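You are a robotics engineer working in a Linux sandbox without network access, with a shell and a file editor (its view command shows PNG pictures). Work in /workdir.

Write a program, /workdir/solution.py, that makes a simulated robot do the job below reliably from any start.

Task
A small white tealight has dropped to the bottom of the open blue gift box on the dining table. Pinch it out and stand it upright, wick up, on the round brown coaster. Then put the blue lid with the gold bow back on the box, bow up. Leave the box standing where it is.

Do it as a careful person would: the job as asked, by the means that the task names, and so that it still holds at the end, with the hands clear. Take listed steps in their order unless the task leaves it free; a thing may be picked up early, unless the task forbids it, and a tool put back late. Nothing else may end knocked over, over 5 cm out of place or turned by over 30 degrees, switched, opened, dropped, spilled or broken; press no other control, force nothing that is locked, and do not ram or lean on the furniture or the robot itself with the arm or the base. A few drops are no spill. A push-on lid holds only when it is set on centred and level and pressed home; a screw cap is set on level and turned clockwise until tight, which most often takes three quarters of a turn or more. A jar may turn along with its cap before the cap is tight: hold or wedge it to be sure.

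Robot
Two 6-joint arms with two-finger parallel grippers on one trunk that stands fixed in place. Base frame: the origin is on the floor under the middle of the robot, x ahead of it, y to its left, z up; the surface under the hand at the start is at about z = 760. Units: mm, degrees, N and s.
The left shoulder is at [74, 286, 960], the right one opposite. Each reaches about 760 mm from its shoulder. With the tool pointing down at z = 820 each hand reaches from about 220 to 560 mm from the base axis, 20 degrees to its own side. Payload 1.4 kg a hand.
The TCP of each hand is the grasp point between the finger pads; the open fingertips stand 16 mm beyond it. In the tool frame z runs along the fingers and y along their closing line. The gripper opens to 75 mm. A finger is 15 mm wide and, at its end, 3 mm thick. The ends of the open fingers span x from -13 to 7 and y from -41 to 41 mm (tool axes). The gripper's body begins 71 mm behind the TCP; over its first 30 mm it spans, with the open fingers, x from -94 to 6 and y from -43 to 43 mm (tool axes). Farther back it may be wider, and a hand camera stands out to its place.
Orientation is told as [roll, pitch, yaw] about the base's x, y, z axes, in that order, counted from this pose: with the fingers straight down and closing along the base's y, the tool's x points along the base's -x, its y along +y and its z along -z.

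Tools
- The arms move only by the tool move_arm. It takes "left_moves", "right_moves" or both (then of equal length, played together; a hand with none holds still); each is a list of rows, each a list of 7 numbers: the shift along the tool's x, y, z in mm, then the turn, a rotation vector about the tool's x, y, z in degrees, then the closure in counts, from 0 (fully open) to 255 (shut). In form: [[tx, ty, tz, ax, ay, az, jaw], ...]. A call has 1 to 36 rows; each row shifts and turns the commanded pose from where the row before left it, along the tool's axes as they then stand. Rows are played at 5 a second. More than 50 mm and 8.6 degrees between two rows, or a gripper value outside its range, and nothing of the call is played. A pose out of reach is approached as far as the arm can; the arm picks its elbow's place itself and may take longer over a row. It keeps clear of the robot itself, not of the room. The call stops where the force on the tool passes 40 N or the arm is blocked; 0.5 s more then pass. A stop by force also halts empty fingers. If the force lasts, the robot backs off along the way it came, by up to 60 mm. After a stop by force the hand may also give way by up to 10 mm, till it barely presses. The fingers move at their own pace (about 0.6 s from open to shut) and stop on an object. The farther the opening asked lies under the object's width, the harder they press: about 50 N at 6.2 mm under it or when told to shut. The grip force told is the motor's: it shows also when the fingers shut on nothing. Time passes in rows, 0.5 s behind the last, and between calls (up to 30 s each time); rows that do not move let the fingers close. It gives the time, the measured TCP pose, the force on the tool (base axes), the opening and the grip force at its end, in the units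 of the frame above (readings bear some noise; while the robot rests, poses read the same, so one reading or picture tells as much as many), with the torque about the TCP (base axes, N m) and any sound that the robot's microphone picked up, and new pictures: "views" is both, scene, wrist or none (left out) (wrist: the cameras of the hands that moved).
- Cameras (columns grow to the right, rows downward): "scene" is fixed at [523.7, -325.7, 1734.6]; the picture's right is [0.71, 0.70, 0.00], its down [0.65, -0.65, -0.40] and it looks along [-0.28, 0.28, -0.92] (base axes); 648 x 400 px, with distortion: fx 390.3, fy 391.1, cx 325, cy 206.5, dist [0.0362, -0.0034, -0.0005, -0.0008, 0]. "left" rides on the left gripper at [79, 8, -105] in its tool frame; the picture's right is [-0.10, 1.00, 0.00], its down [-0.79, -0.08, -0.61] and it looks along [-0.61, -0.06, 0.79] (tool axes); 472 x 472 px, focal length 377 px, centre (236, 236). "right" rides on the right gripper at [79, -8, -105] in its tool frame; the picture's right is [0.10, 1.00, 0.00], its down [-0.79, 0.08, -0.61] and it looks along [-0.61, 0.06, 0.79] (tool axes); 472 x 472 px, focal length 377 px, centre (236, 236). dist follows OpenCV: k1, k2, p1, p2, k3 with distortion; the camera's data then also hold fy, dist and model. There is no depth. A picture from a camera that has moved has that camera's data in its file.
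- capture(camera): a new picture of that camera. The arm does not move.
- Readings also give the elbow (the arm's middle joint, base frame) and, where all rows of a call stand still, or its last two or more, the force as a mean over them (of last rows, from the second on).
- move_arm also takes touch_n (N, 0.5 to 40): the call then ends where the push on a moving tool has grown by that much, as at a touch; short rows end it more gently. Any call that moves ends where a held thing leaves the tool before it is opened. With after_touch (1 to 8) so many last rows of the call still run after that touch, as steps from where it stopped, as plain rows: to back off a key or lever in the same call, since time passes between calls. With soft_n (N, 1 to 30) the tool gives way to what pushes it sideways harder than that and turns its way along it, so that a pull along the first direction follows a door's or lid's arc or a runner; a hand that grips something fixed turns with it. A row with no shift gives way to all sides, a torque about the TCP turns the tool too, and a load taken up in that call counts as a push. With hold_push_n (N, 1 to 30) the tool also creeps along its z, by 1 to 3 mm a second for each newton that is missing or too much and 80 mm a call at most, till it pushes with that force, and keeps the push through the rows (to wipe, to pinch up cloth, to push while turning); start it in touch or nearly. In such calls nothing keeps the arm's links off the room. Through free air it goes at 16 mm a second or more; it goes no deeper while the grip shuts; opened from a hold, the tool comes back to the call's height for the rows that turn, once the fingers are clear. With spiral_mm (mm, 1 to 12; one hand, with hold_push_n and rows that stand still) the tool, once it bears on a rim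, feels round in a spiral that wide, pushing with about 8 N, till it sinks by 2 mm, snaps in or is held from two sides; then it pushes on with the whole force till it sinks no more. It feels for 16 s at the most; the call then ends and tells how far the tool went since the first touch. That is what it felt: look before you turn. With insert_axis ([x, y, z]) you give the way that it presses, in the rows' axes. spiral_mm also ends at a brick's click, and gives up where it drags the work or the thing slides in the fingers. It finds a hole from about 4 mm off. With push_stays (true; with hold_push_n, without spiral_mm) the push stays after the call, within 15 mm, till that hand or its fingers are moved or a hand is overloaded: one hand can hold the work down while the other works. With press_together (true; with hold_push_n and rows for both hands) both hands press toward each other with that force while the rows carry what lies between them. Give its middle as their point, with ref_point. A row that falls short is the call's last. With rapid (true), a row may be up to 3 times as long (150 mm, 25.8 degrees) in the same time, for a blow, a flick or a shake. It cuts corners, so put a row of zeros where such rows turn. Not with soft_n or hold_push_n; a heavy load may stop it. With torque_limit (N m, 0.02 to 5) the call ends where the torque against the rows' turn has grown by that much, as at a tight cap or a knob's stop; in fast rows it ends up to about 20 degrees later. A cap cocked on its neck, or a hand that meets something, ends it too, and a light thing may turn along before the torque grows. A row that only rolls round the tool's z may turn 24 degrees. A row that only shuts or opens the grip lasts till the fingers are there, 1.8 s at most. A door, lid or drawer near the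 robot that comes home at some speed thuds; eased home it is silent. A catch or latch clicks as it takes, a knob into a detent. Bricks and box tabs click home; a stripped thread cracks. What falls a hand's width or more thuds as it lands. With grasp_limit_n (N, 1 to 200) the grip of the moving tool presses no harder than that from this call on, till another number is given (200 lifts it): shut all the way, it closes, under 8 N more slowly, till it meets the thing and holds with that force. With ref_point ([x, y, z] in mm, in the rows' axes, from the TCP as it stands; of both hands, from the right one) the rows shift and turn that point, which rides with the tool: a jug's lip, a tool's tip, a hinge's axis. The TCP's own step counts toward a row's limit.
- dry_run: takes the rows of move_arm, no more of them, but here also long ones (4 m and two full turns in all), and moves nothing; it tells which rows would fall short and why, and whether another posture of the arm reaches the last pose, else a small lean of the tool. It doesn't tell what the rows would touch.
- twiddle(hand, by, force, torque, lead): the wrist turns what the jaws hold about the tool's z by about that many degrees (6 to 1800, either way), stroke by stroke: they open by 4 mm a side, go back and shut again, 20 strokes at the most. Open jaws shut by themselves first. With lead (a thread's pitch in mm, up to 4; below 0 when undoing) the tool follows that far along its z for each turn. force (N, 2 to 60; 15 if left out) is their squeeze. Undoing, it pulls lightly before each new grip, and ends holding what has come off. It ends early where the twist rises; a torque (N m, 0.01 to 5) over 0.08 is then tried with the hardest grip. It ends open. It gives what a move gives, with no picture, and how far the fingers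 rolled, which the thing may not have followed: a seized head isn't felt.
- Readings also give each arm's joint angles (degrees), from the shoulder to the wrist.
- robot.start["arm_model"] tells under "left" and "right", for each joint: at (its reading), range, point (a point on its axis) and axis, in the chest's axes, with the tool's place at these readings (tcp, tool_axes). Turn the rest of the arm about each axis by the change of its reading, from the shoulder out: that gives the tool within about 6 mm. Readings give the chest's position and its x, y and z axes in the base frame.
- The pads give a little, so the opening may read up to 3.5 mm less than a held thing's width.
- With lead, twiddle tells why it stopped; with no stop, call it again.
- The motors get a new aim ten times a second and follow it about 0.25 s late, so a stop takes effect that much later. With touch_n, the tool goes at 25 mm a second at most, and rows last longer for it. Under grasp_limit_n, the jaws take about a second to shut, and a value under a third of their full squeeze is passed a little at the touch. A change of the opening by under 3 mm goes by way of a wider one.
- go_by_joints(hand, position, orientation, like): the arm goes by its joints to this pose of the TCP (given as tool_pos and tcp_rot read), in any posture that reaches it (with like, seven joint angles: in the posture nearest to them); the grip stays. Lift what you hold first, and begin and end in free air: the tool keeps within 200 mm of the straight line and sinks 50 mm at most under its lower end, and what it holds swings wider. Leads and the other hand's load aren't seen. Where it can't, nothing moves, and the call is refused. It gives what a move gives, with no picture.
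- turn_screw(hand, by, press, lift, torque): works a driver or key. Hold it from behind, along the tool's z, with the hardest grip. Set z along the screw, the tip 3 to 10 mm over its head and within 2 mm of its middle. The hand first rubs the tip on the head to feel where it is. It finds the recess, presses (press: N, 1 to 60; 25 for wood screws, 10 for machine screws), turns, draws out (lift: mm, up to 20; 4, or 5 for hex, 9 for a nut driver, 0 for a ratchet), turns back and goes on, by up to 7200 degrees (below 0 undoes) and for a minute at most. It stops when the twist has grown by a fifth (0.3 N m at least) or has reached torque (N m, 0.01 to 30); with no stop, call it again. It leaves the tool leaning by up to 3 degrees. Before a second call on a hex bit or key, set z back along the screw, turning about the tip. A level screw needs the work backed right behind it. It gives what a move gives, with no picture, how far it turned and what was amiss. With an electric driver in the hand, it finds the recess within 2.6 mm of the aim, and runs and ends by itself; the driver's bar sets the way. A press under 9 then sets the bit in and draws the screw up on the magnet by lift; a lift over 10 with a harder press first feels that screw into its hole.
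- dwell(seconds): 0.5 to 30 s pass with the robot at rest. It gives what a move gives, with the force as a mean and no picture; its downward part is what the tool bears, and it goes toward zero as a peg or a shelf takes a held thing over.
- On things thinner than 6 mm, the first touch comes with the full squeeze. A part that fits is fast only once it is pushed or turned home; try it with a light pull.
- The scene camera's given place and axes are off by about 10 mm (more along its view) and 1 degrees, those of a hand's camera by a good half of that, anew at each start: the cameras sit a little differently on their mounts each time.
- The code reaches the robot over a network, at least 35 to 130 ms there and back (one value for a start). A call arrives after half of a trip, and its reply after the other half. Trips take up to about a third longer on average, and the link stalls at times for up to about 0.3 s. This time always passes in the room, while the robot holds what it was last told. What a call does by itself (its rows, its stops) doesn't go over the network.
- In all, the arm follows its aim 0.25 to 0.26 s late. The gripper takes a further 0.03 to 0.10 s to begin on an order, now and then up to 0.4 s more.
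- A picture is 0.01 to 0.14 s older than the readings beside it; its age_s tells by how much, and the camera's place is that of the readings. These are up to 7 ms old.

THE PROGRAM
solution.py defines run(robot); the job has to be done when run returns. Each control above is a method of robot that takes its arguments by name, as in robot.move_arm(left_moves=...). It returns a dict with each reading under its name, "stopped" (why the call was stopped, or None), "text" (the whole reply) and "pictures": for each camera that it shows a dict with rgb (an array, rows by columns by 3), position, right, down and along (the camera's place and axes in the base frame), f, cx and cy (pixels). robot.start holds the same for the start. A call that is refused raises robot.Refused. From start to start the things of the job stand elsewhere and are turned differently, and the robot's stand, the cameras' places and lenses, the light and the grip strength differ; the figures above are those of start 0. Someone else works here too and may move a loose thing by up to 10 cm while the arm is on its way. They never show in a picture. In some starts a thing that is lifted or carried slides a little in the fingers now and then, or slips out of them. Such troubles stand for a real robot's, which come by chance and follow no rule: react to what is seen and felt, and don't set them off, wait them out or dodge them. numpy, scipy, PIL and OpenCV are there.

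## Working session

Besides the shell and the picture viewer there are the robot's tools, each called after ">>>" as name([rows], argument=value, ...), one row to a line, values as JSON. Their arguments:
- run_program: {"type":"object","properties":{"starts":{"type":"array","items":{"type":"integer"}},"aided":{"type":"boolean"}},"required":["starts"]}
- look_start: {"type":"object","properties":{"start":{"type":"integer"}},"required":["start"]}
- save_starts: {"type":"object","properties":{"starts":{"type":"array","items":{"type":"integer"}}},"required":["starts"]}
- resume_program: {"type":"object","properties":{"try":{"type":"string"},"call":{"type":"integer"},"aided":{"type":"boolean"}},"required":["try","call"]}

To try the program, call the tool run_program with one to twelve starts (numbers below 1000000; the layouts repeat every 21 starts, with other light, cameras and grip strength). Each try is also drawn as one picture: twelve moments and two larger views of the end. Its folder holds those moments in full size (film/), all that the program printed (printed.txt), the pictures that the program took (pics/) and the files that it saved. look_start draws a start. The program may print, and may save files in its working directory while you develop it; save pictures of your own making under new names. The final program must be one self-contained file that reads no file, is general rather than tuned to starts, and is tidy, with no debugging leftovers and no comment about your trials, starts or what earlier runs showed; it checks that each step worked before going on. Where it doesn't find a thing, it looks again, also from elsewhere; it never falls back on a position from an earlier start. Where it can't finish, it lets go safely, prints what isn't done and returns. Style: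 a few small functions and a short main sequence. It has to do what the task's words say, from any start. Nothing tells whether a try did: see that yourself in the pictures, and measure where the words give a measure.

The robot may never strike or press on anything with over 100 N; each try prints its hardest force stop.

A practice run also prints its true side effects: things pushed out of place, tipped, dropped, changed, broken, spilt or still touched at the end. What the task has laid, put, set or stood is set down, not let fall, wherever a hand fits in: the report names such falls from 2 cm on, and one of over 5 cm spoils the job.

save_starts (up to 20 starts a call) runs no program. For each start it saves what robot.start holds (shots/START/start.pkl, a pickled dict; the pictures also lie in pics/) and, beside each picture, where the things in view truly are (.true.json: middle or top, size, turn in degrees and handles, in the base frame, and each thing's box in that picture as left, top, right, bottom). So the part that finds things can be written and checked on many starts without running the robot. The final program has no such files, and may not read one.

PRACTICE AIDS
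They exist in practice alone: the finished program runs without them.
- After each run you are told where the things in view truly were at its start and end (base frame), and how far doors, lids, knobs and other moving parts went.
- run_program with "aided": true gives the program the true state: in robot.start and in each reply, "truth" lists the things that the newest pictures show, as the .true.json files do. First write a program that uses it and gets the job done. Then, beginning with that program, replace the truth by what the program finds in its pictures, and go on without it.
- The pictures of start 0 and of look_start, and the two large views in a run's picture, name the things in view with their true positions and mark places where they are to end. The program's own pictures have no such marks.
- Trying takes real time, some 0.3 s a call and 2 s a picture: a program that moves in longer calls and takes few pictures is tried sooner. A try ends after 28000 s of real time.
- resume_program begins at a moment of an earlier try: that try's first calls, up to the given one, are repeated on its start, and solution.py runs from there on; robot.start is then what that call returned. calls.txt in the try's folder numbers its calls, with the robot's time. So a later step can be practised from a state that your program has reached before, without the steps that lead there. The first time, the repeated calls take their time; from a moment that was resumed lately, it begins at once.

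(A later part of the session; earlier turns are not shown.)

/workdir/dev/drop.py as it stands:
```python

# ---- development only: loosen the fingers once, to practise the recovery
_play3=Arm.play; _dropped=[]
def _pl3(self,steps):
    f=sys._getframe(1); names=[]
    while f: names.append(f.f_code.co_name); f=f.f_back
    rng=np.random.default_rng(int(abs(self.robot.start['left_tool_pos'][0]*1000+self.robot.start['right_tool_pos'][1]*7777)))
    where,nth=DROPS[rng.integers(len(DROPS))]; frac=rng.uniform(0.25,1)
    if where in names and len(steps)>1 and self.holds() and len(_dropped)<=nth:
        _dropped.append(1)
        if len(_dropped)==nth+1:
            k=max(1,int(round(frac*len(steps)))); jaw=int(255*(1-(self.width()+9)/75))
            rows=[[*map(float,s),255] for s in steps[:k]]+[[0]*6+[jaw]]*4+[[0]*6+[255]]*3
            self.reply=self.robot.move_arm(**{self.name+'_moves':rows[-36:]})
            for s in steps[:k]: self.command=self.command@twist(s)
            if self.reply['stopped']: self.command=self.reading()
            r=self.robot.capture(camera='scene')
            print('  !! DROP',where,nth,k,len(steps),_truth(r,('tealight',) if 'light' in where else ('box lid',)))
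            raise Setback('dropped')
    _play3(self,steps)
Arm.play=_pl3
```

```bash
cd /workdir && for s in 12 14 18; do echo == $s; grep -B7 "Setback: the lid is not where" runs/022_start$s/dbg.txt | cut -c1-215 | grep -v correct; done; echo; grep -A200 "DROP" runs/022_start18/dbg.txt | sed 's/light \[[^|]*| //; s/| aster.*//' | cut -c1-190 | grep -v "correct\|park" | head -110
```

```text
== 12
  look 10 l watch<take_lid<shut_box mount 0.95 light [624.0, -289.0, 774.0] y-87.0 t0 | x lid [504.0, 328.0, 786.0] y74.0 t0 | t box [536.0, 0.0, 808.0] y-90.0 t0 | aster [625.0, -285.0, 763.0] y-2.0 t0
    track lid_edges 1.00 [512.3 312.  758.8] y71.4 s1.2
  move l travel<take_lid<shut_box t=65 [509.9 304.7 910. ] y71 t35 m66 miss [-0.7 -1.3 -3.4] w 75.1
  move l travel<take_lid<shut_box t=66 [509.9 304.7 842.4] y71 t35 m91 miss [-2.  -0.6 -0.1] w 75.1
  look 11 l take_lid<shut_box<attempt mount 0.95 light [624.0, -289.0, 774.0] y-87.0 t0 | x lid [436.0, 343.0, 786.0] y74.0 t0 | t box [536.0, 0.0, 808.0] y-90.0 t0 | aster [625.0, -285.0, 763.0] y-2.0 t0
    track lid_edges 0.32 None
Setback: the lid is not where it was
== 14
  look 10 l watch<take_lid<shut_box mount 0.97 light [485.0, -282.0, 774.0] y-86.0 t0 | x lid [416.0, 226.0, 786.0] y-20.0 t0 | t box [520.0, -34.0, 808.0] y-90.0 t0 | aster [482.0, -285.0, 763.0] y-149.0 t0
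    track lid_edges 1.00 [413.  232.8 760. ] y-23.8 s0.5
  move l travel<take_lid<shut_box t=63 [405.3 236.2 910. ] y-24 t45 m80 miss [ 1.2 -0.3  1.3] w 75.0
  move l travel<take_lid<shut_box t=64 [405.3 236.2 840.9] y-24 t45 m63 miss [1.1 0.4 0.6] w 75.0
  look 11 l take_lid<shut_box<attempt mount 0.97 light [485.0, -282.0, 774.0] y-86.0 t0 | x lid [416.0, 175.0, 786.0] y-21.0 t0 | t box [520.0, -34.0, 808.0] y-90.0 t0 | aster [482.0, -285.0, 763.0] y-149.0 t0
    track lid_edges 0.48 None
Setback: the lid is not where it was
== 18
  move r travel<take_lid<shut_box t=68 [390.7 250.5 840.9] y51 t45 m52 miss [-1.7  0.4  0.3] w 74.9
  look 11 r take_lid<shut_box<attempt mount 1.00 light [567.0, -194.0, 774.0] y-81.0 t0 | x lid [420.0, 216.0, 786.0] y49.0 t0 | t box [520.0, -37.0, 808.0] y-90.0 t0
    track lid_edges 0.87 [416.1 249.  761.3] y50.1 s0.5
  move r take_lid<shut_box<attempt t=70 [410.6 242.5 805.9] y50 t45 m55 miss [ 0.3  0.5 -0.5] w 45.0
  look 12 r take_lid<shut_box<attempt mount 1.00 light [567.0, -194.0, 774.0] y-81.0 t0 | x lid [450.0, 201.0, 786.0] y50.0 t0 | t box [520.0, -37.0, 808.0] y-90.0 t0 | aster [566.0, -193.0, 763.0] y4.0 t0
    track lid_edges 0.31 None
Setback: the lid is not where it was

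  !! DROP hook_lid 0 1 3 x lid [515.0, -37.0, 869.0] y0.0 t11
  move l hook_lid<seat_lid<shut_box t=113 [510.7 -13.4 927.6] y7 t51 m88 miss [11.2 -9.9 -6.4] w 0.0
Setback: dropped
    track lid_edges 0.86 [529.3 -28.  839.8] y-0.5 s10.0
  move r watch<locate_lid<shut_box t=123 [ 459.   -66.  1019.8] y30 t20 m36 miss [-0.8  3.9  1.2] w 74.9
  look 23 r watch<locate_lid<shut_box mount 1.00 x lid [515.0, -37.0, 869.0] y0.0 t11 | t box [520.0, -37.0, 808.0] y-90.0 t0 
    track lid_edges 0.89 [529.1 -14.3 844.5] y2.0 s9.7
    plan_lid ('right', 30, '[529.2 -24.1 830.5] y1.8 s0.0')
  move r watch<take_lid<shut_box t=124 [480.9 -16.6 986.3] y2 t20 m12 miss [-1.2  0.9  1.4] w 74.9
  look 24 r watch<take_lid<shut_box mount 1.00 x lid [515.0, -37.0, 869.0] y0.0 t11 | t box [520.0, -37.0, 808.0] y-90.0 t0 
    track lid_edges 1.00 [528.8 -13.8 845. ] y1.9 s9.2
  move r travel<take_lid<shut_box t=126 [508.6 -16.3 925.8] y2 t39 m94 miss [-0.7  1.9 -3.4] w 74.9
  look 25 r take_lid<shut_box<attempt mount 1.00 x lid [515.0, -37.0, 869.0] y0.0 t11 | t box [520.0, -37.0, 808.0] y-90.0 t0 
    track lid_edges 0.88 [531.1 -16.3 846.1] y1.4 s9.7
  move r take_lid<shut_box<attempt t=129 [516.  -17.6 892.2] y1 t40 m104 miss [ 0.3 -0.8 -0.7] w 45.0
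  look 26 r take_lid<shut_box<attempt mount 1.00 x lid [515.0, -37.0, 869.0] y0.0 t11 | t box [520.0, -37.0, 808.0] y-90.0 t0 
    track lid_edges 0.75 [533.  -19.2 844.9] y1.2 s9.7
  grip r 0 -> 16.2
  look 27 r lid_in_hand<take_lid<shut_box mount 1.00 x lid [511.0, -38.0, 933.0] y-5.0 t9 | t box [515.0, -39.0, 869.0] y-95.0 t2 
    track lid_edges 0.82 [528.3 -23.5 909.1] y-4.5 s7.8
    lid_in_hand (array([16.9, -0.8, 45.1]), array([ 175.7,  -29.8, -173.2]))
  move r seat_lid<shut_box<attempt t=135 [521.3 -25.1 938. ] y8 t30 m54 miss [-1.7 -1.4 -3. ] w 16.2
  move l watch<seat_lid<shut_box t=137 [414.4 139.8 941.5] y-55 t43 m113 miss [-0.1  0.6  1.2] w 74.9
  look 28 l watch<seat_lid<shut_box mount 1.00 x lid [513.0, -41.0, 912.0] y0.0 t2 | t box [507.0, -42.0, 848.0] y-90.0 t11 
  look 29 r lid_in_hand<seat_lid<shut_box mount 1.00 x lid [513.0, -41.0, 911.0] y0.0 t2 | t box [507.0, -42.0, 848.0] y-90.0 t11 
    track lid_edges 0.80 [526.9 -26.1 887.2] y1.9 s1.0
    lid_in_hand (array([17. , -0.9, 45.2]), array([ 175.7,  -29.9, -173.2]))
  look 30 l lid_on_box<measure<hook_lid mount 1.00 x lid [513.0, -41.0, 912.0] y0.0 t2 | t box [507.0, -42.0, 848.0] y-90.0 t11 
    track covered_box_edges 0.95 [515.4 -20.3 792.1] y1.8 s10.9
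    track lid_edges 0.24 None
Setback: the lid is not in sight
  grip r 0 -> 16.2
  move r retreat<clear<attempt t=143 [516.3 -18.4 891.5] y1 t40 m105 miss [-1.2  0.6 -0.5] w 16.2
  grip r 45 -> 45.4
    track lid_edges 0.91 [527.5 -29.7 840.8] y-5.5 s12.9
  move r watch<locate_lid<shut_box t=153 [ 467.1  -67.  1025.5] y30 t16 m12 miss [-3.9 -0.1 -0.4] w 74.9
  look 31 r watch<locate_lid<shut_box mount 1.00 x lid [515.0, -36.0, 869.0] y-5.0 t10 | t box [519.0, -37.0, 808.0] y-95.0 t0 
    track lid_edges 0.79 None
    track lid_edges 0.79 [527.4 -13.4 844.7] y-3.1 s8.2
    plan_lid ('right', 30, '[529.2 -24.1 830.5] y1.8 s0.0')
  move r watch<take_lid<shut_box t=156 [472.2 -10.9 983.4] y-3 t24 m27 miss [0.3 0.9 3.4] w 74.9
  look 32 r watch<take_lid<shut_box mount 1.00 x lid [515.0, -36.0, 869.0] y-5.0 t10 | t box [519.0, -37.0, 808.0] y-95.0 t0 
    track lid_edges 1.00 [527.1 -13.6 842.9] y-3.6 s7.6
  move r travel<take_lid<shut_box t=158 [509.1 -13.8 924.2] y-4 t38 m80 miss [ 0.6  1.7 -4.6] w 74.9
  look 33 r take_lid<shut_box<attempt mount 1.00 x lid [515.0, -36.0, 869.0] y-5.0 t10 | t box [519.0, -37.0, 808.0] y-95.0 t0 
    track lid_edges 0.88 [531.2 -19.4 844.6] y-4.2 s8.1
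  move r take_lid<shut_box<attempt t=159 [517.4 -19.1 891.1] y-4 t38 m92 miss [ 0.9 -0.2 -0.3] w 45.0
  look 34 r take_lid<shut_box<attempt mount 1.00 x lid [515.0, -36.0, 869.0] y-5.0 t10 | t box [519.0, -37.0, 808.0] y-95.0 t0 
    track lid_edges 0.73 [531.9 -20.2 843.4] y-4.1 s8.1
  grip r 0 -> 16.6
  look 35 r lid_in_hand<take_lid<shut_box mount 1.00 x lid [511.0, -40.0, 934.0] y-9.0 t8 | t box [512.0, -42.0, 873.0] y-99.0 t3 
    track lid_edges 0.80 [525.7 -23.9 909.7] y-8.1 s6.4
    lid_in_hand (array([17.5, -0.6, 43.3]), array([ 176.9,  -30. , -175.1]))
  move r seat_lid<shut_box<attempt t=165 [522.7 -24.8 936.7] y6 t30 m52 miss [-0.9  0.3 -2.6] w 16.2
  move l watch<seat_lid<shut_box t=168 [414.4 139.8 941.5] y-55 t43 m72 miss [ 2.2  0.8 -1.6] w 74.9
  look 36 l watch<seat_lid<shut_box mount 1.00 x lid [515.0, -40.0, 912.0] y0.0 t2 | t box [509.0, -41.0, 852.0] y-90.0 t9 
  look 37 r lid_in_hand<seat_lid<shut_box mount 1.00 x lid [515.0, -40.0, 912.0] y0.0 t2 | t box [510.0, -41.0, 851.0] y-90.0 t9 
    track lid_edges 0.78 [528.4 -24.4 887.6] y1.6 s0.8
    lid_in_hand (array([17.2, -0.9, 43.7]), array([ 176.7,  -30.2, -175. ]))
  look 38 l lid_on_box<measure<hook_lid mount 1.00 x lid [515.0, -40.0, 912.0] y0.0 t2 | t box [510.0, -41.0, 851.0] y-90.0 t9 
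    track covered_box_edges 0.95 [546.  -25.5 757. ] y1.2 s2.4
    track lid_edges 0.14 None
Setback: the lid is not in sight
  grip r 0 -> 16.2
  move r retreat<clear<attempt t=173 [518.3 -19.3 890.9] y-4 t39 m94 miss [-1.9  0.8 -1.4] w 16.2
  grip r 45 -> 45.4
    track lid_edges 0.92 [525.6 -31.6 841.3] y-9.8 s13.6
  move r watch<locate_lid<shut_box t=182 [ 464.6  -68.8 1025.9] y30 t16 m13 miss [ 0.1  2.2 -0.3] w 74.9
  look 39 r watch<locate_lid<shut_box mount 1.00 x lid [513.0, -39.0, 868.0] y-10.0 t10 | t box [517.0, -39.0, 808.0] y-100.0 t0 
    track lid_edges 0.80 None
    track lid_edges 0.80 [526.1 -16.5 843.7] y-7.5 s8.2
    plan_lid ('right', 30, '[529.2 -24.1 830.5] y1.8 s0.0')
  move r watch<take_lid<shut_box t=186 [471.2 -10.1 982.3] y-7 t24 m24 miss [ 0.6 -1.   3.2] w 74.9
  look 40 r watch<take_lid<shut_box mount 1.00 x lid [513.0, -39.0, 868.0] y-10.0 t10 | t box [517.0, -39.0, 808.0] y-100.0 t0 
    track lid_edges 1.00 [524.9 -16.6 841.3] y-7.8 s7.3
  move r travel<take_lid<shut_box t=187 [507.4 -16.4 922.8] y-8 t37 m78 miss [-1.4  2.5 -5.5] w 74.9
  look 41 r take_lid<shut_box<attempt mount 1.00 x lid [513.0, -39.0, 868.0] y-10.0 t10 | t box [517.0, -39.0, 808.0] y-100.0 t0 
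    track lid_edges 0.90 [529.1 -21.5 844. ] y-8.4 s8.0
  move r take_lid<shut_box<attempt t=190 [515.5 -20.6 890.6] y-8 t38 m90 miss [0.6 0.1 0.3] w 45.0
  look 42 r take_lid<shut_box<attempt mount 1.00 x lid [513.0, -39.0, 868.0] y-10.0 t10 | t box [517.0, -39.0, 808.0] y-100.0 t0 
    track lid_edges 0.75 [529.9 -22.4 842.5] y-8.4 s7.9
  grip r 0 -> 15.1
  look 43 r lid_in_hand<take_lid<shut_box mount 1.00 x lid [506.0, -43.0, 927.0] y-10.0 t8 | t box [508.0, -45.0, 867.0] y-100.0 t2 
    track lid_edges 0.83 [521.4 -26.5 902.9] y-8.8 s5.9
    lid_in_hand (array([18.8, -0.5, 44.7]), array([ 179.4,  -30.3, -179.2]))
  move r seat_lid<shut_box<attempt t=195 [522.8 -24.1 938.6] y2 t30 m48 miss [-1.   0.9 -0.3] w 15.1
  move l watch<seat_lid<shut_box t=197 [414.4 139.8 941.5] y-55 t43 m82 miss [-1.9 -1.5 -1.9] w 74.9
  look 44 l watch<seat_lid<shut_box mount 1.00 x lid [514.0, -38.0, 915.0] y0.0 t2 | t box [503.0, -41.0, 808.0] y-87.0 t0 
  look 45 r lid_in_hand<seat_lid<shut_box mount 1.00 x lid [514.0, -38.0, 915.0] y0.0 t2 | t box [503.0, -41.0, 808.0] y-87.0 t0 
    track lid_edges 0.83 [527.5 -23.2 889.9] y1.9 s0.4
    lid_in_hand (array([19.3, -0.3, 44.7]), array([ 179.5,  -30.4, -179.4]))
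  look 46 l lid_on_box<measure<hook_lid mount 1.00 x lid [514.0, -38.0, 915.0] y0.0 t2 | t box [503.0, -41.0, 808.0] y-87.0 t0 
    track covered_box_edges 0.52 [531.7 -22.1 724.7] y4.7 s8.5
    track lid_edges 0.84 [ 12.1   0.1 119.4] y-2.7 s2.7
  move r hook_lid<seat_lid<shut_box t=199 [511.4 -36.7 930.7] y3 t37 m111 miss [-1.8  0.5 -3.1] w 15.1
  look 47 l lid_on_box<measure<hook_lid mount 1.00 x lid [488.0, -48.0, 912.0] y4.0 t9 | t box [503.0, -41.0, 808.0] y-87.0 t0 
    track covered_box_edges 0.85 [530.2 -25.5 751. ] y1.1 s0.4
    track lid_edges 0.86 [-11.5  -4.3 125.7] y2.1 s8.9
  move r hook_lid<seat_lid<shut_box t=202 [511.4 -36.7 909.7] y3 t37 m121 miss [-1.4 -1.7 -5.5] w 15.1
  look 48 l lid_on_box<measure<hook_lid mount 1.00 x lid [491.0, -53.0, 884.0] y2.0 t8 | t box [503.0, -41.0, 808.0] y-87.0 t0 
    track covered_box_edges 0.78 [529.2 -24.1 760. ] y1.7 s0.2
    track lid_edges 0.74 [-9.1 -9.  98. ] y0.3 s8.2
  move r hook_lid<seat_lid<shut_box t=204 [520.1 -27.4 908.7] y3 t37 m110 miss [-2.4  0.4 -1.3] w 15.1
  look 49 l lid_on_box<measure<hook_lid mount 1.00 x lid [501.0, -44.0, 886.0] y2.0 t9 | t box [503.0, -40.0, 808.0] y-88.0 t0 
    track covered_box_edges 0.85 [529.6 -23.4 760.2] y1.6 s0.1
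    track lid_edges 0.69 [ 0.8 -0.9 99.7] y0.2 s8.4
  move r hook_lid<seat_lid<shut_box t=206 [527.  -20.1 891.4] y2 t30 m71 miss [-2.6  0.  -0.4] w 15.1
  look 50 l lid_on_box<measure<hook_lid mount 1.00 x lid [505.0, -37.0, 869.0] y2.0 t0 | t box [504.0, -38.0, 808.0] y-88.0 t0 
    track covered_box_edges 0.82 [530.1 -21.6 761.1] y2.0 s0.1
    track lid_edges 0.74 [ 1.2 -0.1 81.4] y-0.4 s0.4
```

```bash
cd /workdir; ls; cat build.sh; wc -l src/*.py dev/debug.py dev/drop.py
```

```text
build.sh
dev
old
pics
runs
shots
solution.py
src
start0
#!/bin/sh
cd /workdir
if [ "$1" = final ]; then cat src/*.py > solution.py; else cat src/*.py dev/debug.py > solution.py; fi
python -c "import solution" && wc -l solution.py
   89 src/a_geo.py
  193 src/b_vis.py
   60 src/c_disc.py
  254 src/d_arm.py
  411 src/e_job.py
   69 dev/debug.py
   21 dev/drop.py
 1097 total
```

```bash
cd /workdir; cat src/a_geo.py src/b_vis.py
```

```text
"""Lift the tealight out of the gift box, stand it on the coaster and put the lid on the box.

Poses are 4x4 matrices in the base frame; lengths are in mm and angles in degrees.
"""
from itertools import product

import cv2
import numpy as np
from numpy.lib.stride_tricks import sliding_window_view
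from numpy.linalg import inv, norm
from scipy.ndimage import map_coordinates
from scipy.spatial.transform import Rotation

TABLE = 760.0
BOX_HALF, BOX_HEIGHT, BOX_FLOOR = 64.5, 97.0, 4.0
LID_HALF, LID_SKIRT, LID_SEAT, RIBBON_HALF = 69.2, 29.7, 70.5, 9.2
LIGHT_RADIUS, LIGHT_HEIGHT, WAX_HEIGHT = 19.0, 17.0, 14.5
COASTER_RADIUS, COASTER_HEIGHT = 50.0, 6.0
X, Y, Z = np.eye(3)
DOWN = np.diag([-1.0, 1.0, -1.0])


# ---------------------------------------------------------------- geometry

def frame(position=(0, 0, 0), rotation=np.eye(3)):
    pose = np.tile(np.eye(4), (*rotation.shape[:-2], 1, 1))
    pose[..., :3, :3], pose[..., :3, 3] = rotation, position
    return pose


def twist(vector):
    """The pose for a shift (three numbers) and a rotation vector (three more)."""
    return frame(vector[:3], Rotation.from_rotvec(np.array(vector[3:], float), degrees=True).as_matrix())


def untwist(pose):
    return np.r_[pose[:3, 3], Rotation.from_matrix(pose[:3, :3]).as_rotvec(degrees=True)]


def up(height):
    return frame(height * Z)


def spin(angle):
    return twist([0, 0, 0, 0, 0, angle])


def apply(pose, points):
    return np.asarray(points, float) @ pose[..., :3, :3].swapaxes(-1, -2) + (
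        pose[:3, 3] if pose.ndim == 2 else pose[:, None, :3, 3])


def heading(pose):
    return np.degrees(np.arctan2(-pose[0, 1], pose[1, 1]))


def standing(pose):
    """The nearest pose that stands level on the table."""
    return frame([*pose[:2, 3], TABLE]) @ spin(heading(pose))


def aim(position, yaw, tilt, lean=0):
    """Hand poses: fingers down, tilted forward by `tilt` and sideways by `lean`, heading `yaw`."""
    angles = np.stack(np.broadcast_arrays(yaw, lean, -tilt), -1)
    return frame(position, Rotation.from_euler('ZXY', angles, degrees=True).as_matrix() @ DOWN)


def tilt_of(hand):
    return np.degrees(np.arctan2(-hand[2, 0], -hand[2, 2]))


def slope_of(thing):
    return np.degrees(np.arccos(min(thing[2, 2], 1)))


def line(*corners, count=8):
    return np.vstack([np.linspace(a, b, count) for a, b in zip(corners, corners[1:])])


def hand_outline(opening):
    """Points on the outer edges of the +y half of the hand, in the tool frame: finger, then body."""
    h = opening / 2
    finger = np.vstack([
        line((6, h + 3, 16), (6, h + 8, -10), (6, h + 14, -26), (6, h + 26, -52), (6, h + 26, -68)),
        line((-7, h + 3, 16), (-26, h + 7, -5), (-60, h + 18, -42), (-94, h + 26, -54), (-94, h + 26, -68)),
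        line((6, h + 26, -52), (-94, h + 26, -54), count=14)])
    body = line((-94, 43, -101), (-94, 43, -71), (6, 43, -71), (6, 43, -85), (-20, 25, -90), (-20, 25, -150))
    return finger, body


# ---------------------------------------------------------------- pictures

class View:
    """A picture with its camera's pose. Pixels that show the camera's own hand are NaN."""

    def __init__(self, picture):
        axes = np.array([picture[key] for key in ('right', 'down', 'along')]).T
        self.pose = frame(picture['position'], Rotation.from_matrix(axes).as_matrix())
        self.focal = np.array([picture['f'], picture.get('fy', picture['f'])])
        self.centre = np.array([picture['cx'], picture['cy']]) - 0.5
        self.distortion = picture.get('dist', np.zeros(5))
        self.rgb = picture['rgb'].astype(np.float32)

    def pixels(self, points):
        local = apply(inv(self.pose), points)
        x, y = np.moveaxis(local[..., :2] / np.maximum(local[..., 2:], 1), -1, 0)
        k1, k2, p1, p2, k3 = self.distortion
        r = np.minimum(x * x + y * y, 3)
        gain = 1 + r * (k1 + r * (k2 + r * k3))
        return self.centre + self.focal * np.stack([x * gain + 2 * p1 * x * y + p2 * (r + 2 * x * x),
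                                                    y * gain + 2 * p2 * x * y + p1 * (r + 2 * y * y)], -1)

    def covered(self, points, border=0):
        """The pixels covered by the convex body with these corners."""
        hull = cv2.convexHull(self.pixels(points).round().astype(np.int32))
        mask = cv2.fillConvexPoly(np.zeros(self.rgb.shape[:2], np.uint8), hull, 1)
        return cv2.dilate(mask, np.ones((2 * border + 1,) * 2)) > 0

    def blueness(self):
        return self.rgb[..., 2] - self.rgb[..., 0]

    def brightness(self, channel):
        return np.log(self.rgb[..., channel] + 8)

    def hue(self):
        """0 for wood, gold and cork, about 0.45 for white and 1.2 for blue, whatever the colour cast."""
        hue = cv2.blur(self.brightness(2) - self.brightness(0), (3, 3))
        return hue - np.nanpercentile(hue, 20)


def sample(image, pixels):
    return map_coordinates(image, [pixels[..., 1], pixels[..., 0]], order=1, cval=np.nan)


def scan(view, image, middle, span, step, pattern):
    """Slide a level pattern of points over a grid round `middle`; give the grid and what each point sees."""
    shifts = np.round(pattern[..., :2] / step).astype(int)
    pad = abs(shifts).max()
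    nx, ny = (np.ones(2) * span / step).astype(int) + pad
    grid = middle + step * np.moveaxis(np.mgrid[-nx:nx + 1, -ny:ny + 1, :1][..., 0], 0, -1)
    inner = grid[pad:-pad, pad:-pad]
    windows = sliding_window_view(sample(image, view.pixels(grid)), inner.shape[:2])
    return inner.reshape(-1, 3), windows[shifts[..., 0] + pad, shifts[..., 1] + pad].reshape(*shifts.shape[:-1], -1)


# ---------------------------------------------------------------- box and lid

def edge(start, end, outward, radius=0, count=14, trim=0.04):
    """Rows of point, direction, side of less contrast and rounding along a straight edge."""
    run = np.subtract(end, start)
    points = start + np.linspace(trim, 1 - trim, count)[:, None] * run
    return np.c_[points, np.tile(np.r_[run / norm(run), outward, radius], (count, 1))]


SIDES = [(X, Y), (Y, -X), (-X, -Y), (-Y, X)]


def box_edges(eye):
    """The box's edges that show from `eye`, in its own frame."""
    w, top, edges = BOX_HALF, BOX_HEIGHT * Z, []
    for out, along in SIDES:
        if eye @ out > w:
            edges.append(edge(w * (out - along), w * (out + along), -Z))
            edges.append(edge((w - 0.5) * (out - along) + top, (w - 0.5) * (out + along) + top, Z - out))
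        else:
            edges.append(edge(w * (out - along) + top, w * (out + along) + top, out + Z * (eye @ out < w - 150)))
        if (eye @ out > w) != (eye @ along > w):
            edges.append(edge(w * (out + along), w * (out + along) + top, out + along, count=10))
    return np.vstack(edges)


def covered_box_edges(eye):
    edges = box_edges(eye)
    return edges[edges[:, 2] < LID_SEAT]


def lid_edges(eye):
    """The lid's edges that show from `eye`. Its ribbon runs along its y, the bow's loops along its x."""
    w, top, rounding, corner, edges = LID_HALF, LID_SKIRT * Z, 2.5, 5.9, []
    for out, along in SIDES:
        near, ribbon = eye @ out > w, out[1] != 0
        for way in (along, -along):
            a, b = way * (w - 6), way * (RIBBON_HALF + 3) * ribbon
            rim = w * out if near else (w - rounding) * out + top - rounding * Z
            edges.append(edge(rim + a, rim + b, out - Z if near else out + Z, rounding * (not near), count=7))
            hem = RIBBON_HALF * way
            if ribbon:
                edges.append(edge(hem + (w - 3) * out + top + Z / 2, hem + 25 * out + top + Z / 2, -way, count=5))
            if ribbon and near:
                foot = hem + (w + 0.5) * out
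                edges.append(edge(foot, foot + top - 3 * Z, -way, count=3, trim=0.15))
        if near != (eye @ along > w):
            foot = (w - corner) * (out + along)
            edges.append(edge(foot, foot + top - 3 * Z, out + along, corner, count=4, trim=0.15))
    return np.vstack(edges)


def edge_offsets(image, pixels, normals, reach):
    """How far along each normal the image falls off most steeply; NaN where it does not; what is in sight."""
    steps = np.arange(-reach - 1.5, reach + 1.6, 0.5)
    across = np.arange(-2, 3)[:, None] * (normals[:, ::-1] * [1, -1])[:, None, None]
    profile = sample(image, pixels[:, None, None] + steps[:, None, None] * normals[:, None, None] + across).mean(2)
    fall = (profile[:, :-4] + profile[:, 1:-3] - profile[:, 3:-1] - profile[:, 4:]) / 3
    before, here, after, steps = fall[:, :-2], fall[:, 1:-1], fall[:, 2:], steps[3:-3]
    peaks = np.where((here >= before) & (here > after) & (here > 10), here * np.exp(-0.5 * (steps / reach) ** 2), 0)
    best = np.arange(len(pixels)), peaks.argmax(1)
    offsets = steps[best[1]] + 0.25 * ((before - after) / np.minimum(before - 2 * here + after, -1e-6))[best]
    return np.where(peaks[best] > 0, offsets, np.nan), np.isfinite(here[:, len(steps) // 2])


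def fit(view, pose, model, image=None, spread=(30, 5), reaches=(20, 14, 8, 5, 3, 2, 2)):
    """Move `pose` till the model's edges lie on the picture's. Gives the share of edges met, and the pose."""
    image = view.blueness() if image is None else image
    first, prior = pose, np.repeat(spread, 3) ** -2.0
    for reach in reaches:
        eye = (inv(pose) @ view.pose)[:3, 3]
        points, along, outward, radius = np.split(model(eye), [3, 6, 9], 1)
        aside = np.cross(along, points - eye)
        aside *= np.sign((aside * outward).sum(1, keepdims=True)) / norm(aside, axis=1, keepdims=True)
        points = points + radius * aside
        pixels, ahead, beside = view.pixels(apply(pose, [points, points + along, points + aside]))
        normals = (ahead - pixels)[:, ::-1] * [1, -1]
        normals *= np.sign((normals * (beside - pixels)).sum(1, keepdims=True))
        normals /= norm(normals, axis=1, keepdims=True) + 1e-9
        offsets, in_sight = edge_offsets(image, pixels, normals, reach)

        def shifts(candidate):
            return ((view.pixels(apply(candidate, points)) - pixels) * normals).sum(1)

        slopes = np.stack([shifts(pose @ twist(0.01 * unit)) / 0.01 for unit in np.eye(6)], 1)
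        scale = max(reach / 4, 0.4)
        for _ in range(4):
            misses = np.nan_to_num(shifts(pose) - offsets, nan=1e3)
            weighted = slopes.T / (scale + misses ** 2 / scale) ** 2
            pull = weighted @ misses + prior * untwist(inv(first) @ pose)
            pose = pose @ twist(-np.linalg.solve(weighted @ slopes + np.diag(prior), pull))
    return np.sum(abs(misses) < 1) / max(in_sight.sum(), 0.7 * len(misses)), pose


def track(view, guesses, model, slack=10, least=0.5):
    """The pose of a model that is within about `slack` of one of the guesses, or None."""
    for _ in range(2):
        share, pose = max((fit(view, frame(slack * way) @ guess, model)
                           for guess in guesses for way in (0 * X, X, -X, Y, -Y)), key=lambda result: result[0])
        guesses = [pose]
    return pose if share > least else None


def find_square(view, colour, middle, span, half, height):
    """The pose of the foot of a thing whose top shows as a square of `colour`, or None."""
    inside = np.array([[x, y, 0] for x, y in product([-0.82, -0.55, -0.3, 0.3, 0.55, 0.82], repeat=2)])
    outside = np.array([1.18 * out + t * along for out, along in SIDES for t in np.linspace(-1, 1, 9)])
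    peaks = []
    for yaw in range(-45, 45, 9):
        spots, seen = scan(view, colour, middle + height * Z, span, 5, apply(spin(yaw), [inside, outside]) * half)
        scores = np.subtract(*np.nan_to_num(seen, nan=0.3).mean(1))
        peaks.append((scores.max(), yaw, *spots[scores.argmax()]))
    score, yaw, *top = max(peaks)
    return frame(top - height * Z) @ spin(yaw) if score > 0.4 else None


def find_box(view, middle, span):
    pale = np.clip(2 - abs(view.hue() - 0.52) / 0.17, 0, 1)
    guess = find_square(view, pale, middle, span, BOX_HALF, BOX_HEIGHT)
    return None if guess is None else track(view, [guess], box_edges, 7)


LID_POSTURES = [(0, 0 * X), (90, 0 * X)] + [(50, 45 * apply(spin(angle), X)) for angle in range(0, 360, 45)]


def find_lid(view, middle, span):
    """The lid's pose, whether it lies on the table, lies on the box or leans on it."""
    blue = np.clip((view.hue() - 0.7) / 0.25, 0, 1)
    flat = find_square(view, blue, middle, span, LID_HALF, LID_SKIRT)
    if flat is None:
        return None
    top = flat @ up(LID_SKIRT)
    sight = (view.pose - top)[:3, 3]
    tops = [frame(sight * (TABLE + height - middle[2]) / sight[2]) @ top @ twist(np.r_[0 * X, slope])
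            for height, slope in LID_POSTURES]
    return track(view, [top @ spin(yaw) @ up(-LID_SKIRT) for top in tops for yaw in (0, 90)], lid_edges, 7)
```

```bash
cd /workdir; cat src/c_disc.py src/d_arm.py
```

```text
# ---------------------------------------------------------------- coaster and tealight

def circle(radius, count=32):
    angles = np.linspace(0, 2 * np.pi, count, endpoint=False)
    return radius * np.c_[np.cos(angles), np.sin(angles), 0 * angles]


def find_disc(view, image, middle, span, height, radii, contrast, least=0.67):
    """The pose of the foot of a thing whose top is evenly bright at two radii and darker at the third, or None."""
    step = 1 if np.max(span) < 70 else 2.5
    pattern = np.array([circle(radius) for radius in radii])
    spots, (core, rim, beyond) = scan(view, image, middle + height * Z, span, step, pattern)
    falls = np.clip((rim - beyond - abs(core - rim)) / contrast, -1, 1)
    scores = np.nansum(falls, 0) / np.maximum(np.isfinite(falls).sum(0), 0.7 * len(falls))
    peak = (scores >= scores.max() - 0.05) & (norm(spots - spots[scores.argmax()], axis=1) < 4 * step)
    return frame(spots[peak].mean(0) - height * Z) if scores.max() > least else None


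def cork(view, middle, blur):
    """An image in which cork is bright, with its grain blurred by `blur` mm at `middle`."""
    sigma = blur * view.focal[0] / norm(view.pose[:3, 3] - middle)
    image = cv2.GaussianBlur(view.brightness(0) + view.brightness(1), (0, 0), sigma)
    return np.where(view.hue() > 0.3, np.nan, image)


def find_coaster(view, middle, span, least=0.67):
    return find_disc(view, cork(view, middle, 2), middle, span, COASTER_HEIGHT, (36, 44, 56), 0.2, least)


def track_coaster(view, coaster):
    """The coaster wherever it has been moved to, or else, though shaded or partly hidden, about where it was."""
    found = find_coaster(view, coaster[:3, 3], 150)
    return find_coaster(view, coaster[:3, 3], 50, 0.5) if found is None else found


def measure_coaster(view, coaster):
    """The coaster's pose, with its height taken from how large it looks."""
    out = circle(1, 48)
    rim = np.c_[COASTER_RADIUS * out + COASTER_HEIGHT * Z, np.cross(Z, out), out, np.zeros(len(out))]
    pose = fit(view, coaster, lambda eye: rim, 120 * cork(view, coaster[:3, 3], 1.3), (10, 1), (10, 6, 4, 3))[1]
    return frame(pose[:3, 3]) if norm((pose - coaster)[:3, 3]) < 25 else coaster


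def find_light(view, middle, span):
    wax = cv2.GaussianBlur(view.brightness(2), (0, 0), 0.7)
    return find_disc(view, wax, middle, span, WAX_HEIGHT, (9, 15, 20.5), 0.12)


def find_light_in(view, box):
    rim = [(BOX_HALF - 2) * (out + along) + BOX_HEIGHT * Z for out, along in SIDES]
    view.rgb[~view.covered(apply(box, rim))] = np.nan
    return find_light(view, apply(box, BOX_FLOOR * Z), 60)


def shows_wick(view, light):
    wax = [sample(view.brightness(1), view.pixels(apply(light, circle(radius) + WAX_HEIGHT * Z)))
           for radius in (1, 2, 3, 4, 5, 6, 13)]
    return np.min(wax[:-1]) < np.median(wax[-1]) - 0.35


# ---------------------------------------------------------------- arms

class Setback(Exception):
    """A step did not work out."""


def need(value, trouble):
    if value is None or np.ndim(value) == 0 and not value:
        raise Setback(trouble)
    return value


class Linkage:
    """One arm's kinematics: a turning base, three pitch joints, a wrist yaw and a roll."""

    def __init__(self, start, name):
        model, chest = start['arm_model'][name], np.array(start['chest position'])
        points, axes = np.array(model['point']) + chest, np.array(model['axis'])
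        wrist = points[5] + axes[5] * ((points[6] - points[5]) @ axes[5])
        self.side, self.base = -axes[0, 2], np.r_[points[0, :2], points[1, 2]]
        links = np.diff([self.base, points[1], points[3], points[4], wrist], axis=0)
        self.lengths = norm(links, axis=1)
        self.wrist = np.array(model['tool_axes']) @ (wrist - model['tcp'] - chest)
        self.bend = model['at'][3] - np.degrees(np.arccos(links[1] @ links[2] / self.lengths[1:3].prod()))
        self.limits = np.delete(model['range'], 2, 0)

    def solve(self, poses):
        """Joint angles for the poses, and roughly how many mm they are from being out of reach."""
        offset, upper, fore, hand = self.lengths
        x, y, z = np.moveaxis(poses[..., :3, 3] + poses[..., :3, :3] @ self.wrist - self.base, -1, 0)
        swing = np.arctan2(y, x)
        cos, sin = np.cos(swing)[..., None], np.sin(swing)[..., None]
        ahead = cos * poses[..., 0, :] + sin * poses[..., 1, :]
        across = cos * poses[..., 1, :] - sin * poses[..., 0, :]
        pitch = np.arctan2(ahead[..., 2], poses[..., 2, 2]) % (2 * np.pi)
        r, z = np.hypot(x, y) - offset - hand * np.sin(pitch), z - hand * np.cos(pitch)
        elbow = np.arccos(np.clip((r * r + z * z - upper ** 2 - fore ** 2) / (2 * upper * fore), -1, 1))
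        shoulder = np.arctan2(r, z) - np.arctan2(fore * np.sin(elbow), upper + fore * np.cos(elbow))
        angles = np.degrees(np.stack([
            -self.side * swing, shoulder, elbow, pitch - shoulder - elbow, self.side * np.arcsin(across[..., 2]),
            -self.side * np.arctan2(across[..., 0], across[..., 1])], -1)) + [0, 0, self.bend, -self.bend, 90, 0]
        room = np.minimum(angles - self.limits[:, 0], self.limits[:, 1] - angles).min(-1)
        return angles, np.minimum(upper + fore - np.hypot(r, z), 2 * room)

    def within_reach(self, pose):
        """The pose, with the fingers tipped outward as far as it takes to reach it."""
        axis = np.cross(pose[:3, 3] - self.base, Z)
        tips = Rotation.from_rotvec(np.outer(range(21), axis / norm(axis)), degrees=True).as_matrix()
        poses = frame(pose[:3, 3], tips @ pose[:3, :3])
        return poses[np.argmax(self.solve(poses)[1] > 5)]

    def forward(self, angles):
        swing, shoulder, elbow, pitch, yaw, roll = angles
        slopes = np.radians([90, shoulder, shoulder + elbow - self.bend, shoulder + elbow + pitch])
        wrist = self.lengths @ np.c_[np.sin(slopes), 0 * slopes, np.cos(slopes)]
        hand = Rotation.from_euler('YXZ', [shoulder + elbow + pitch, self.side * (90 - yaw), -self.side * roll], True)
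        return frame(self.base) @ spin(-self.side * swing) @ frame(wrist, hand.as_matrix()) @ frame(-self.wrist)


FINGER_EDGES = np.vstack([
    edge(np.multiply(a, [1, side, 1]), np.multiply(b, [1, side, 1]), side * outward * Y, count=count, trim=0.15)
    for side in (1, -1) for a, b, outward, count in [
        ((5, 37.5, 16), (-6.2, 37.5, 16), -1, 4), ((-6.2, 37.5, 16), (-25.8, 37.95, -5.2), -1, 10),
        ((5, 40.4, 16.5), (4.9, 45.3, -10.35), 1, 10), ((4.9, 45.3, -10.35), (5, 51.7, -26), 1, 8)]])
CAMERA_ROD = np.vstack([line((-10, y, -121), (80, y, -121), (80, y, -104), count=16) for y in (-12, 12)])
JOINT_PLAY = np.array([0.2, 0.48, 0.4, 0.32, 0.28, 0.22])
JOINT_SAG = np.array([0, -0.05, 0.25, -0.1, 0, 0])
OPEN, SAFE_HEIGHT = 75, TABLE + 150


def clearance(poses, opening, box):
    """How far the hand keeps from the box's walls in each pose, inside or beside it, and its camera from the table."""
    local, half = inv(box) @ poses, np.vstack(hand_outline(opening))
    hand, rod = apply(local, np.vstack([half, half * [1, -1, 1]])), apply(local, CAMERA_ROD)
    inside = np.sign(BOX_HALF - abs(local[:, :2, 3]).max(1, keepdims=True))
    hand_gap = np.maximum(inside * (BOX_HALF - abs(hand[..., :2]).max(2)) - 1.5, hand[..., 2] - BOX_HEIGHT)
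    rod_gap = np.maximum(abs(BOX_HALF - abs(rod[..., :2]).max(2)) - 4, rod[..., 2] - BOX_HEIGHT)
    return np.min([hand_gap.min(1), rod_gap.min(1), rod[..., 2].min(1) - 20], 0)


class Arm:
    """An arm whose readings are corrected by what its camera sees."""

    def __init__(self, robot, name):
        self.robot, self.name, self.reply = robot, name, robot.start
        self.linkage = Linkage(robot.start, name)
        self.turn_error, self.shift_error = np.eye(3), np.zeros(3)
        self.command, self.opening, self.source = self.reading(), OPEN, None
        view = View(robot.start['pictures'][name])
        self.mount = self.given_mount = inv(self.reading()) @ view.pose
        self.mount_share = 0
        self.calibrate(view)

    def reading(self):
        turn = Rotation.from_euler('xyz', self.reply[self.name + '_tcp_rot'], degrees=True)
        return frame(self.reply[self.name + '_tool_pos'], turn.as_matrix() @ DOWN)

    def width(self):
        return self.reply[self.name + '_grip_width']

    def corrected(self, poses, sign=1):
        """True poses for poses as read, or with sign -1 the other way round. The error pivots on the wrist."""
        result = np.array(poses)
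        result[..., :3, :3] = (self.turn_error if sign > 0 else self.turn_error.T) @ poses[..., :3, :3]
        result[..., :3, 3] += sign * self.shift_error + (poses - result)[..., :3, :3] @ self.linkage.wrist
        return result

    def pose(self):
        return self.corrected(self.reading())

    def margin(self, poses):
        """Roughly how many mm the poses are from being out of reach, or from bringing the camera to the shoulder."""
        lens = (poses @ self.mount)[..., :2, 3] - self.linkage.base[:2]
        return np.minimum(self.linkage.solve(self.corrected(poses, -1))[1], norm(lens, axis=-1) - 85)

    def correct(self, seen, true):
        """Correct the readings, given that a thing seen or held at `seen` really is at `true`."""
        real, read = true @ inv(seen) @ self.pose(), self.reading()
        self.turn_error = real[:3, :3] @ read[:3, :3].T
        self.shift_error = apply(real, self.linkage.wrist) - apply(read, self.linkage.wrist)
        return true

    def calibrate(self, view):
        """Find how the camera sits on the hand from the outline of the open fingers."""
        dark = view.rgb.min(2) - 2 * view.rgb.max(2)
        lens = self.given_mount[:3, 3]
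        edges, view.pose = FINGER_EDGES - np.r_[lens, np.zeros(7)], self.given_mount
        for shift in (0 * Z, 7 * Z, -7 * Z, 14 * Z, -14 * Z, 5 * Y, -5 * Y, 5 * X, -5 * X):
            if self.mount_share < 0.95:
                share, pose = fit(view, frame(lens + shift), lambda eye: edges, dark, (8, 0.6))
                if share > self.mount_share:
                    self.mount_share, self.mount = share, frame(lens) @ inv(pose) @ self.given_mount

    def look(self):
        view = View(self.robot.capture(camera=self.name)['pictures'][self.name])
        hand = self.corrected(view.pose @ inv(self.given_mount))
        if self.opening == OPEN:
            self.calibrate(view)
        view.pose = hand @ self.mount
        finger = hand_outline(self.width())[0]
        finger = np.vstack([finger, finger * [1, 0, 1] + self.width() / 2 * Y])
        for side in (1, -1):
            view.rgb[view.covered(apply(hand, finger * [1, side, 1]), 3)] = np.nan
        return view

    def play(self, steps):
        jaw = round(255 * (1 - self.opening / OPEN))
        self.reply = self.robot.move_arm(**{self.name + '_moves': [[*map(float, step), jaw] for step in steps]})
        for step in steps:
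            self.command = self.command @ twist(step)
        if self.reply['stopped'] or 'out of reach' in self.reply['text']:
            self.command = self.reading()
        need(not self.reply['stopped'], f"the {self.name} arm stopped: {self.reply['stopped']}")

    def grip(self, opening):
        self.opening = opening
        self.play([np.zeros(6)])

    def send(self, command, pace):
        """Command a straight move in rows of at most `pace` mm."""
        shift, turn = np.split(untwist(inv(self.command) @ command), 2)
        count = int(np.clip(np.ceil(max(norm(shift) / pace, norm(turn) / min(8, pace / 3))), 1, 36))
        self.play([np.r_[Rotation.from_rotvec(-turn * row / count, degrees=True).apply(shift), turn] / count
                   for row in range(count)])

    def move(self, target, pace=35, settle=0):
        """Go straight to `target`, leading each joint by its friction. Gives how far off the hand ended."""
        goal, now = self.linkage.within_reach(self.corrected(target, -1)), self.reading()
        back = untwist(inv(goal) @ now)
        back *= 25 / max(25, norm(back[:3]), 3 * norm(back[3:]))
        (wanted, before, present, aimed), margins = self.linkage.solve(
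            np.array([goal, goal @ twist(back), now, self.command]))
        need(margins[0] > -3, f'the {self.name} arm does not reach')
        lead, last = np.clip(aimed - present, -1, 1), wanted - before
        lead += (np.sign(last) * JOINT_PLAY - JOINT_SAG - lead) * np.minimum(1, abs(last) / 0.4)
        self.send(self.linkage.forward(wanted + lead) if margins[0] > 5 else goal, pace)
        for _ in range(settle):
            miss = self.reading()[:3, 3] - goal[:3, 3]
            if 1.5 < norm(miss) < 8:
                self.send(frame(-miss) @ self.command, pace)
        miss = self.reading()[:3, 3] - goal[:3, 3]
        need(norm(miss) < 35, f'the {self.name} arm fell short')
        return miss

    def rise(self, height=SAFE_HEIGHT):
        lack = height - self.pose()[2, 3]
        if lack > 15:
            self.send(self.linkage.within_reach(up(lack) @ self.command), 25)

    def travel(self, target):
        """Go to a pose low over the table by way of a safe height."""
        self.rise()
        self.move(up(max(SAFE_HEIGHT - target[2, 3], 0)) @ target)
        if target[2, 3] < SAFE_HEIGHT:
            self.move(target, 25)

    def take(self, narrowest, widest):
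        """Shut the fingers, and open them again unless they meet a thing of such a width."""
        self.source = self.pose(), self.opening
        self.grip(0)
        if not narrowest < self.width() < widest:
            self.release()

    def holds(self):
        return self.opening == 0 and self.width() > 5

    def release(self):
        self.grip(self.source[1])

    def retreat(self):
        """Put back whatever the hand holds, and get clear."""
        if self.holds():
            self.grip(0)
        if self.holds():
            if norm(self.pose()[:2, 3] - self.source[0][:2, 3]) > 25:
                self.rise(SAFE_HEIGHT + 40)
                self.move(up(140) @ self.source[0], 20)
            self.move(self.source[0], 12)
            self.release()
        self.park()

    def park(self):
        rest = aim([300, 330 * self.linkage.side, TABLE + 200], 0, 15)
        if norm(self.reading()[:3, 3] - rest[:3, 3]) > 20:
            self.rise(SAFE_HEIGHT + 20)
            self.opening = OPEN
            self.move(self.corrected(rest))

    def bearing(self, point):
        x, y = point[:2] - self.linkage.base[:2]
        return np.degrees(np.arctan2(y, x))

    def watch(self, point, yaw=None, tilt=12, distance=290):
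        """Take a picture of `point` from as near that yaw and tilt as the arm reaches."""
        yaw, off_axis = self.bearing(point) if yaw is None else yaw, np.radians(20)
        sight = self.given_mount[:3, 3] * [1, 0, 1] + distance * (np.cos(off_axis) * Z - np.sin(off_axis) * X)
        changes = np.array(list(product(range(-90, 91, 15), range(-20, 36, 4), range(-20, 21, 5))))
        poses = aim(point, *(changes + [yaw, tilt, 0]).T) @ frame(-sight)
        poses[:, 2, 3] = np.maximum(poses[:, 2, 3], SAFE_HEIGHT - 10)
        costs = norm(changes * [0.5, 1, 1], axis=1) + 1000 * (self.margin(poses) < 10)
        self.rise()
        self.opening = 0 if self.holds() else OPEN
        self.move(poses[costs.argmin()])
        return self.look()

    def choose(self, poses, costs, box, opening, room, shift=0 * Z):
        """The best score and pose of those that are in reach and `room` clear of the box, also when shifted."""
        shifted = frame(shift) @ poses
        gaps = np.minimum(clearance(poses, opening, box), clearance(shifted, opening, box))
        margins = np.min([self.margin(each) for each in (poses, shifted, up(45) @ poses)], 0)
        scores = np.minimum(gaps, 11) + np.minimum(margins, 40) / 8 - costs
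        scores[(gaps < room) | (margins < 6)] = -np.inf
        return scores.max(), poses[scores.argmax()] if np.isfinite(scores.max()) else None
```

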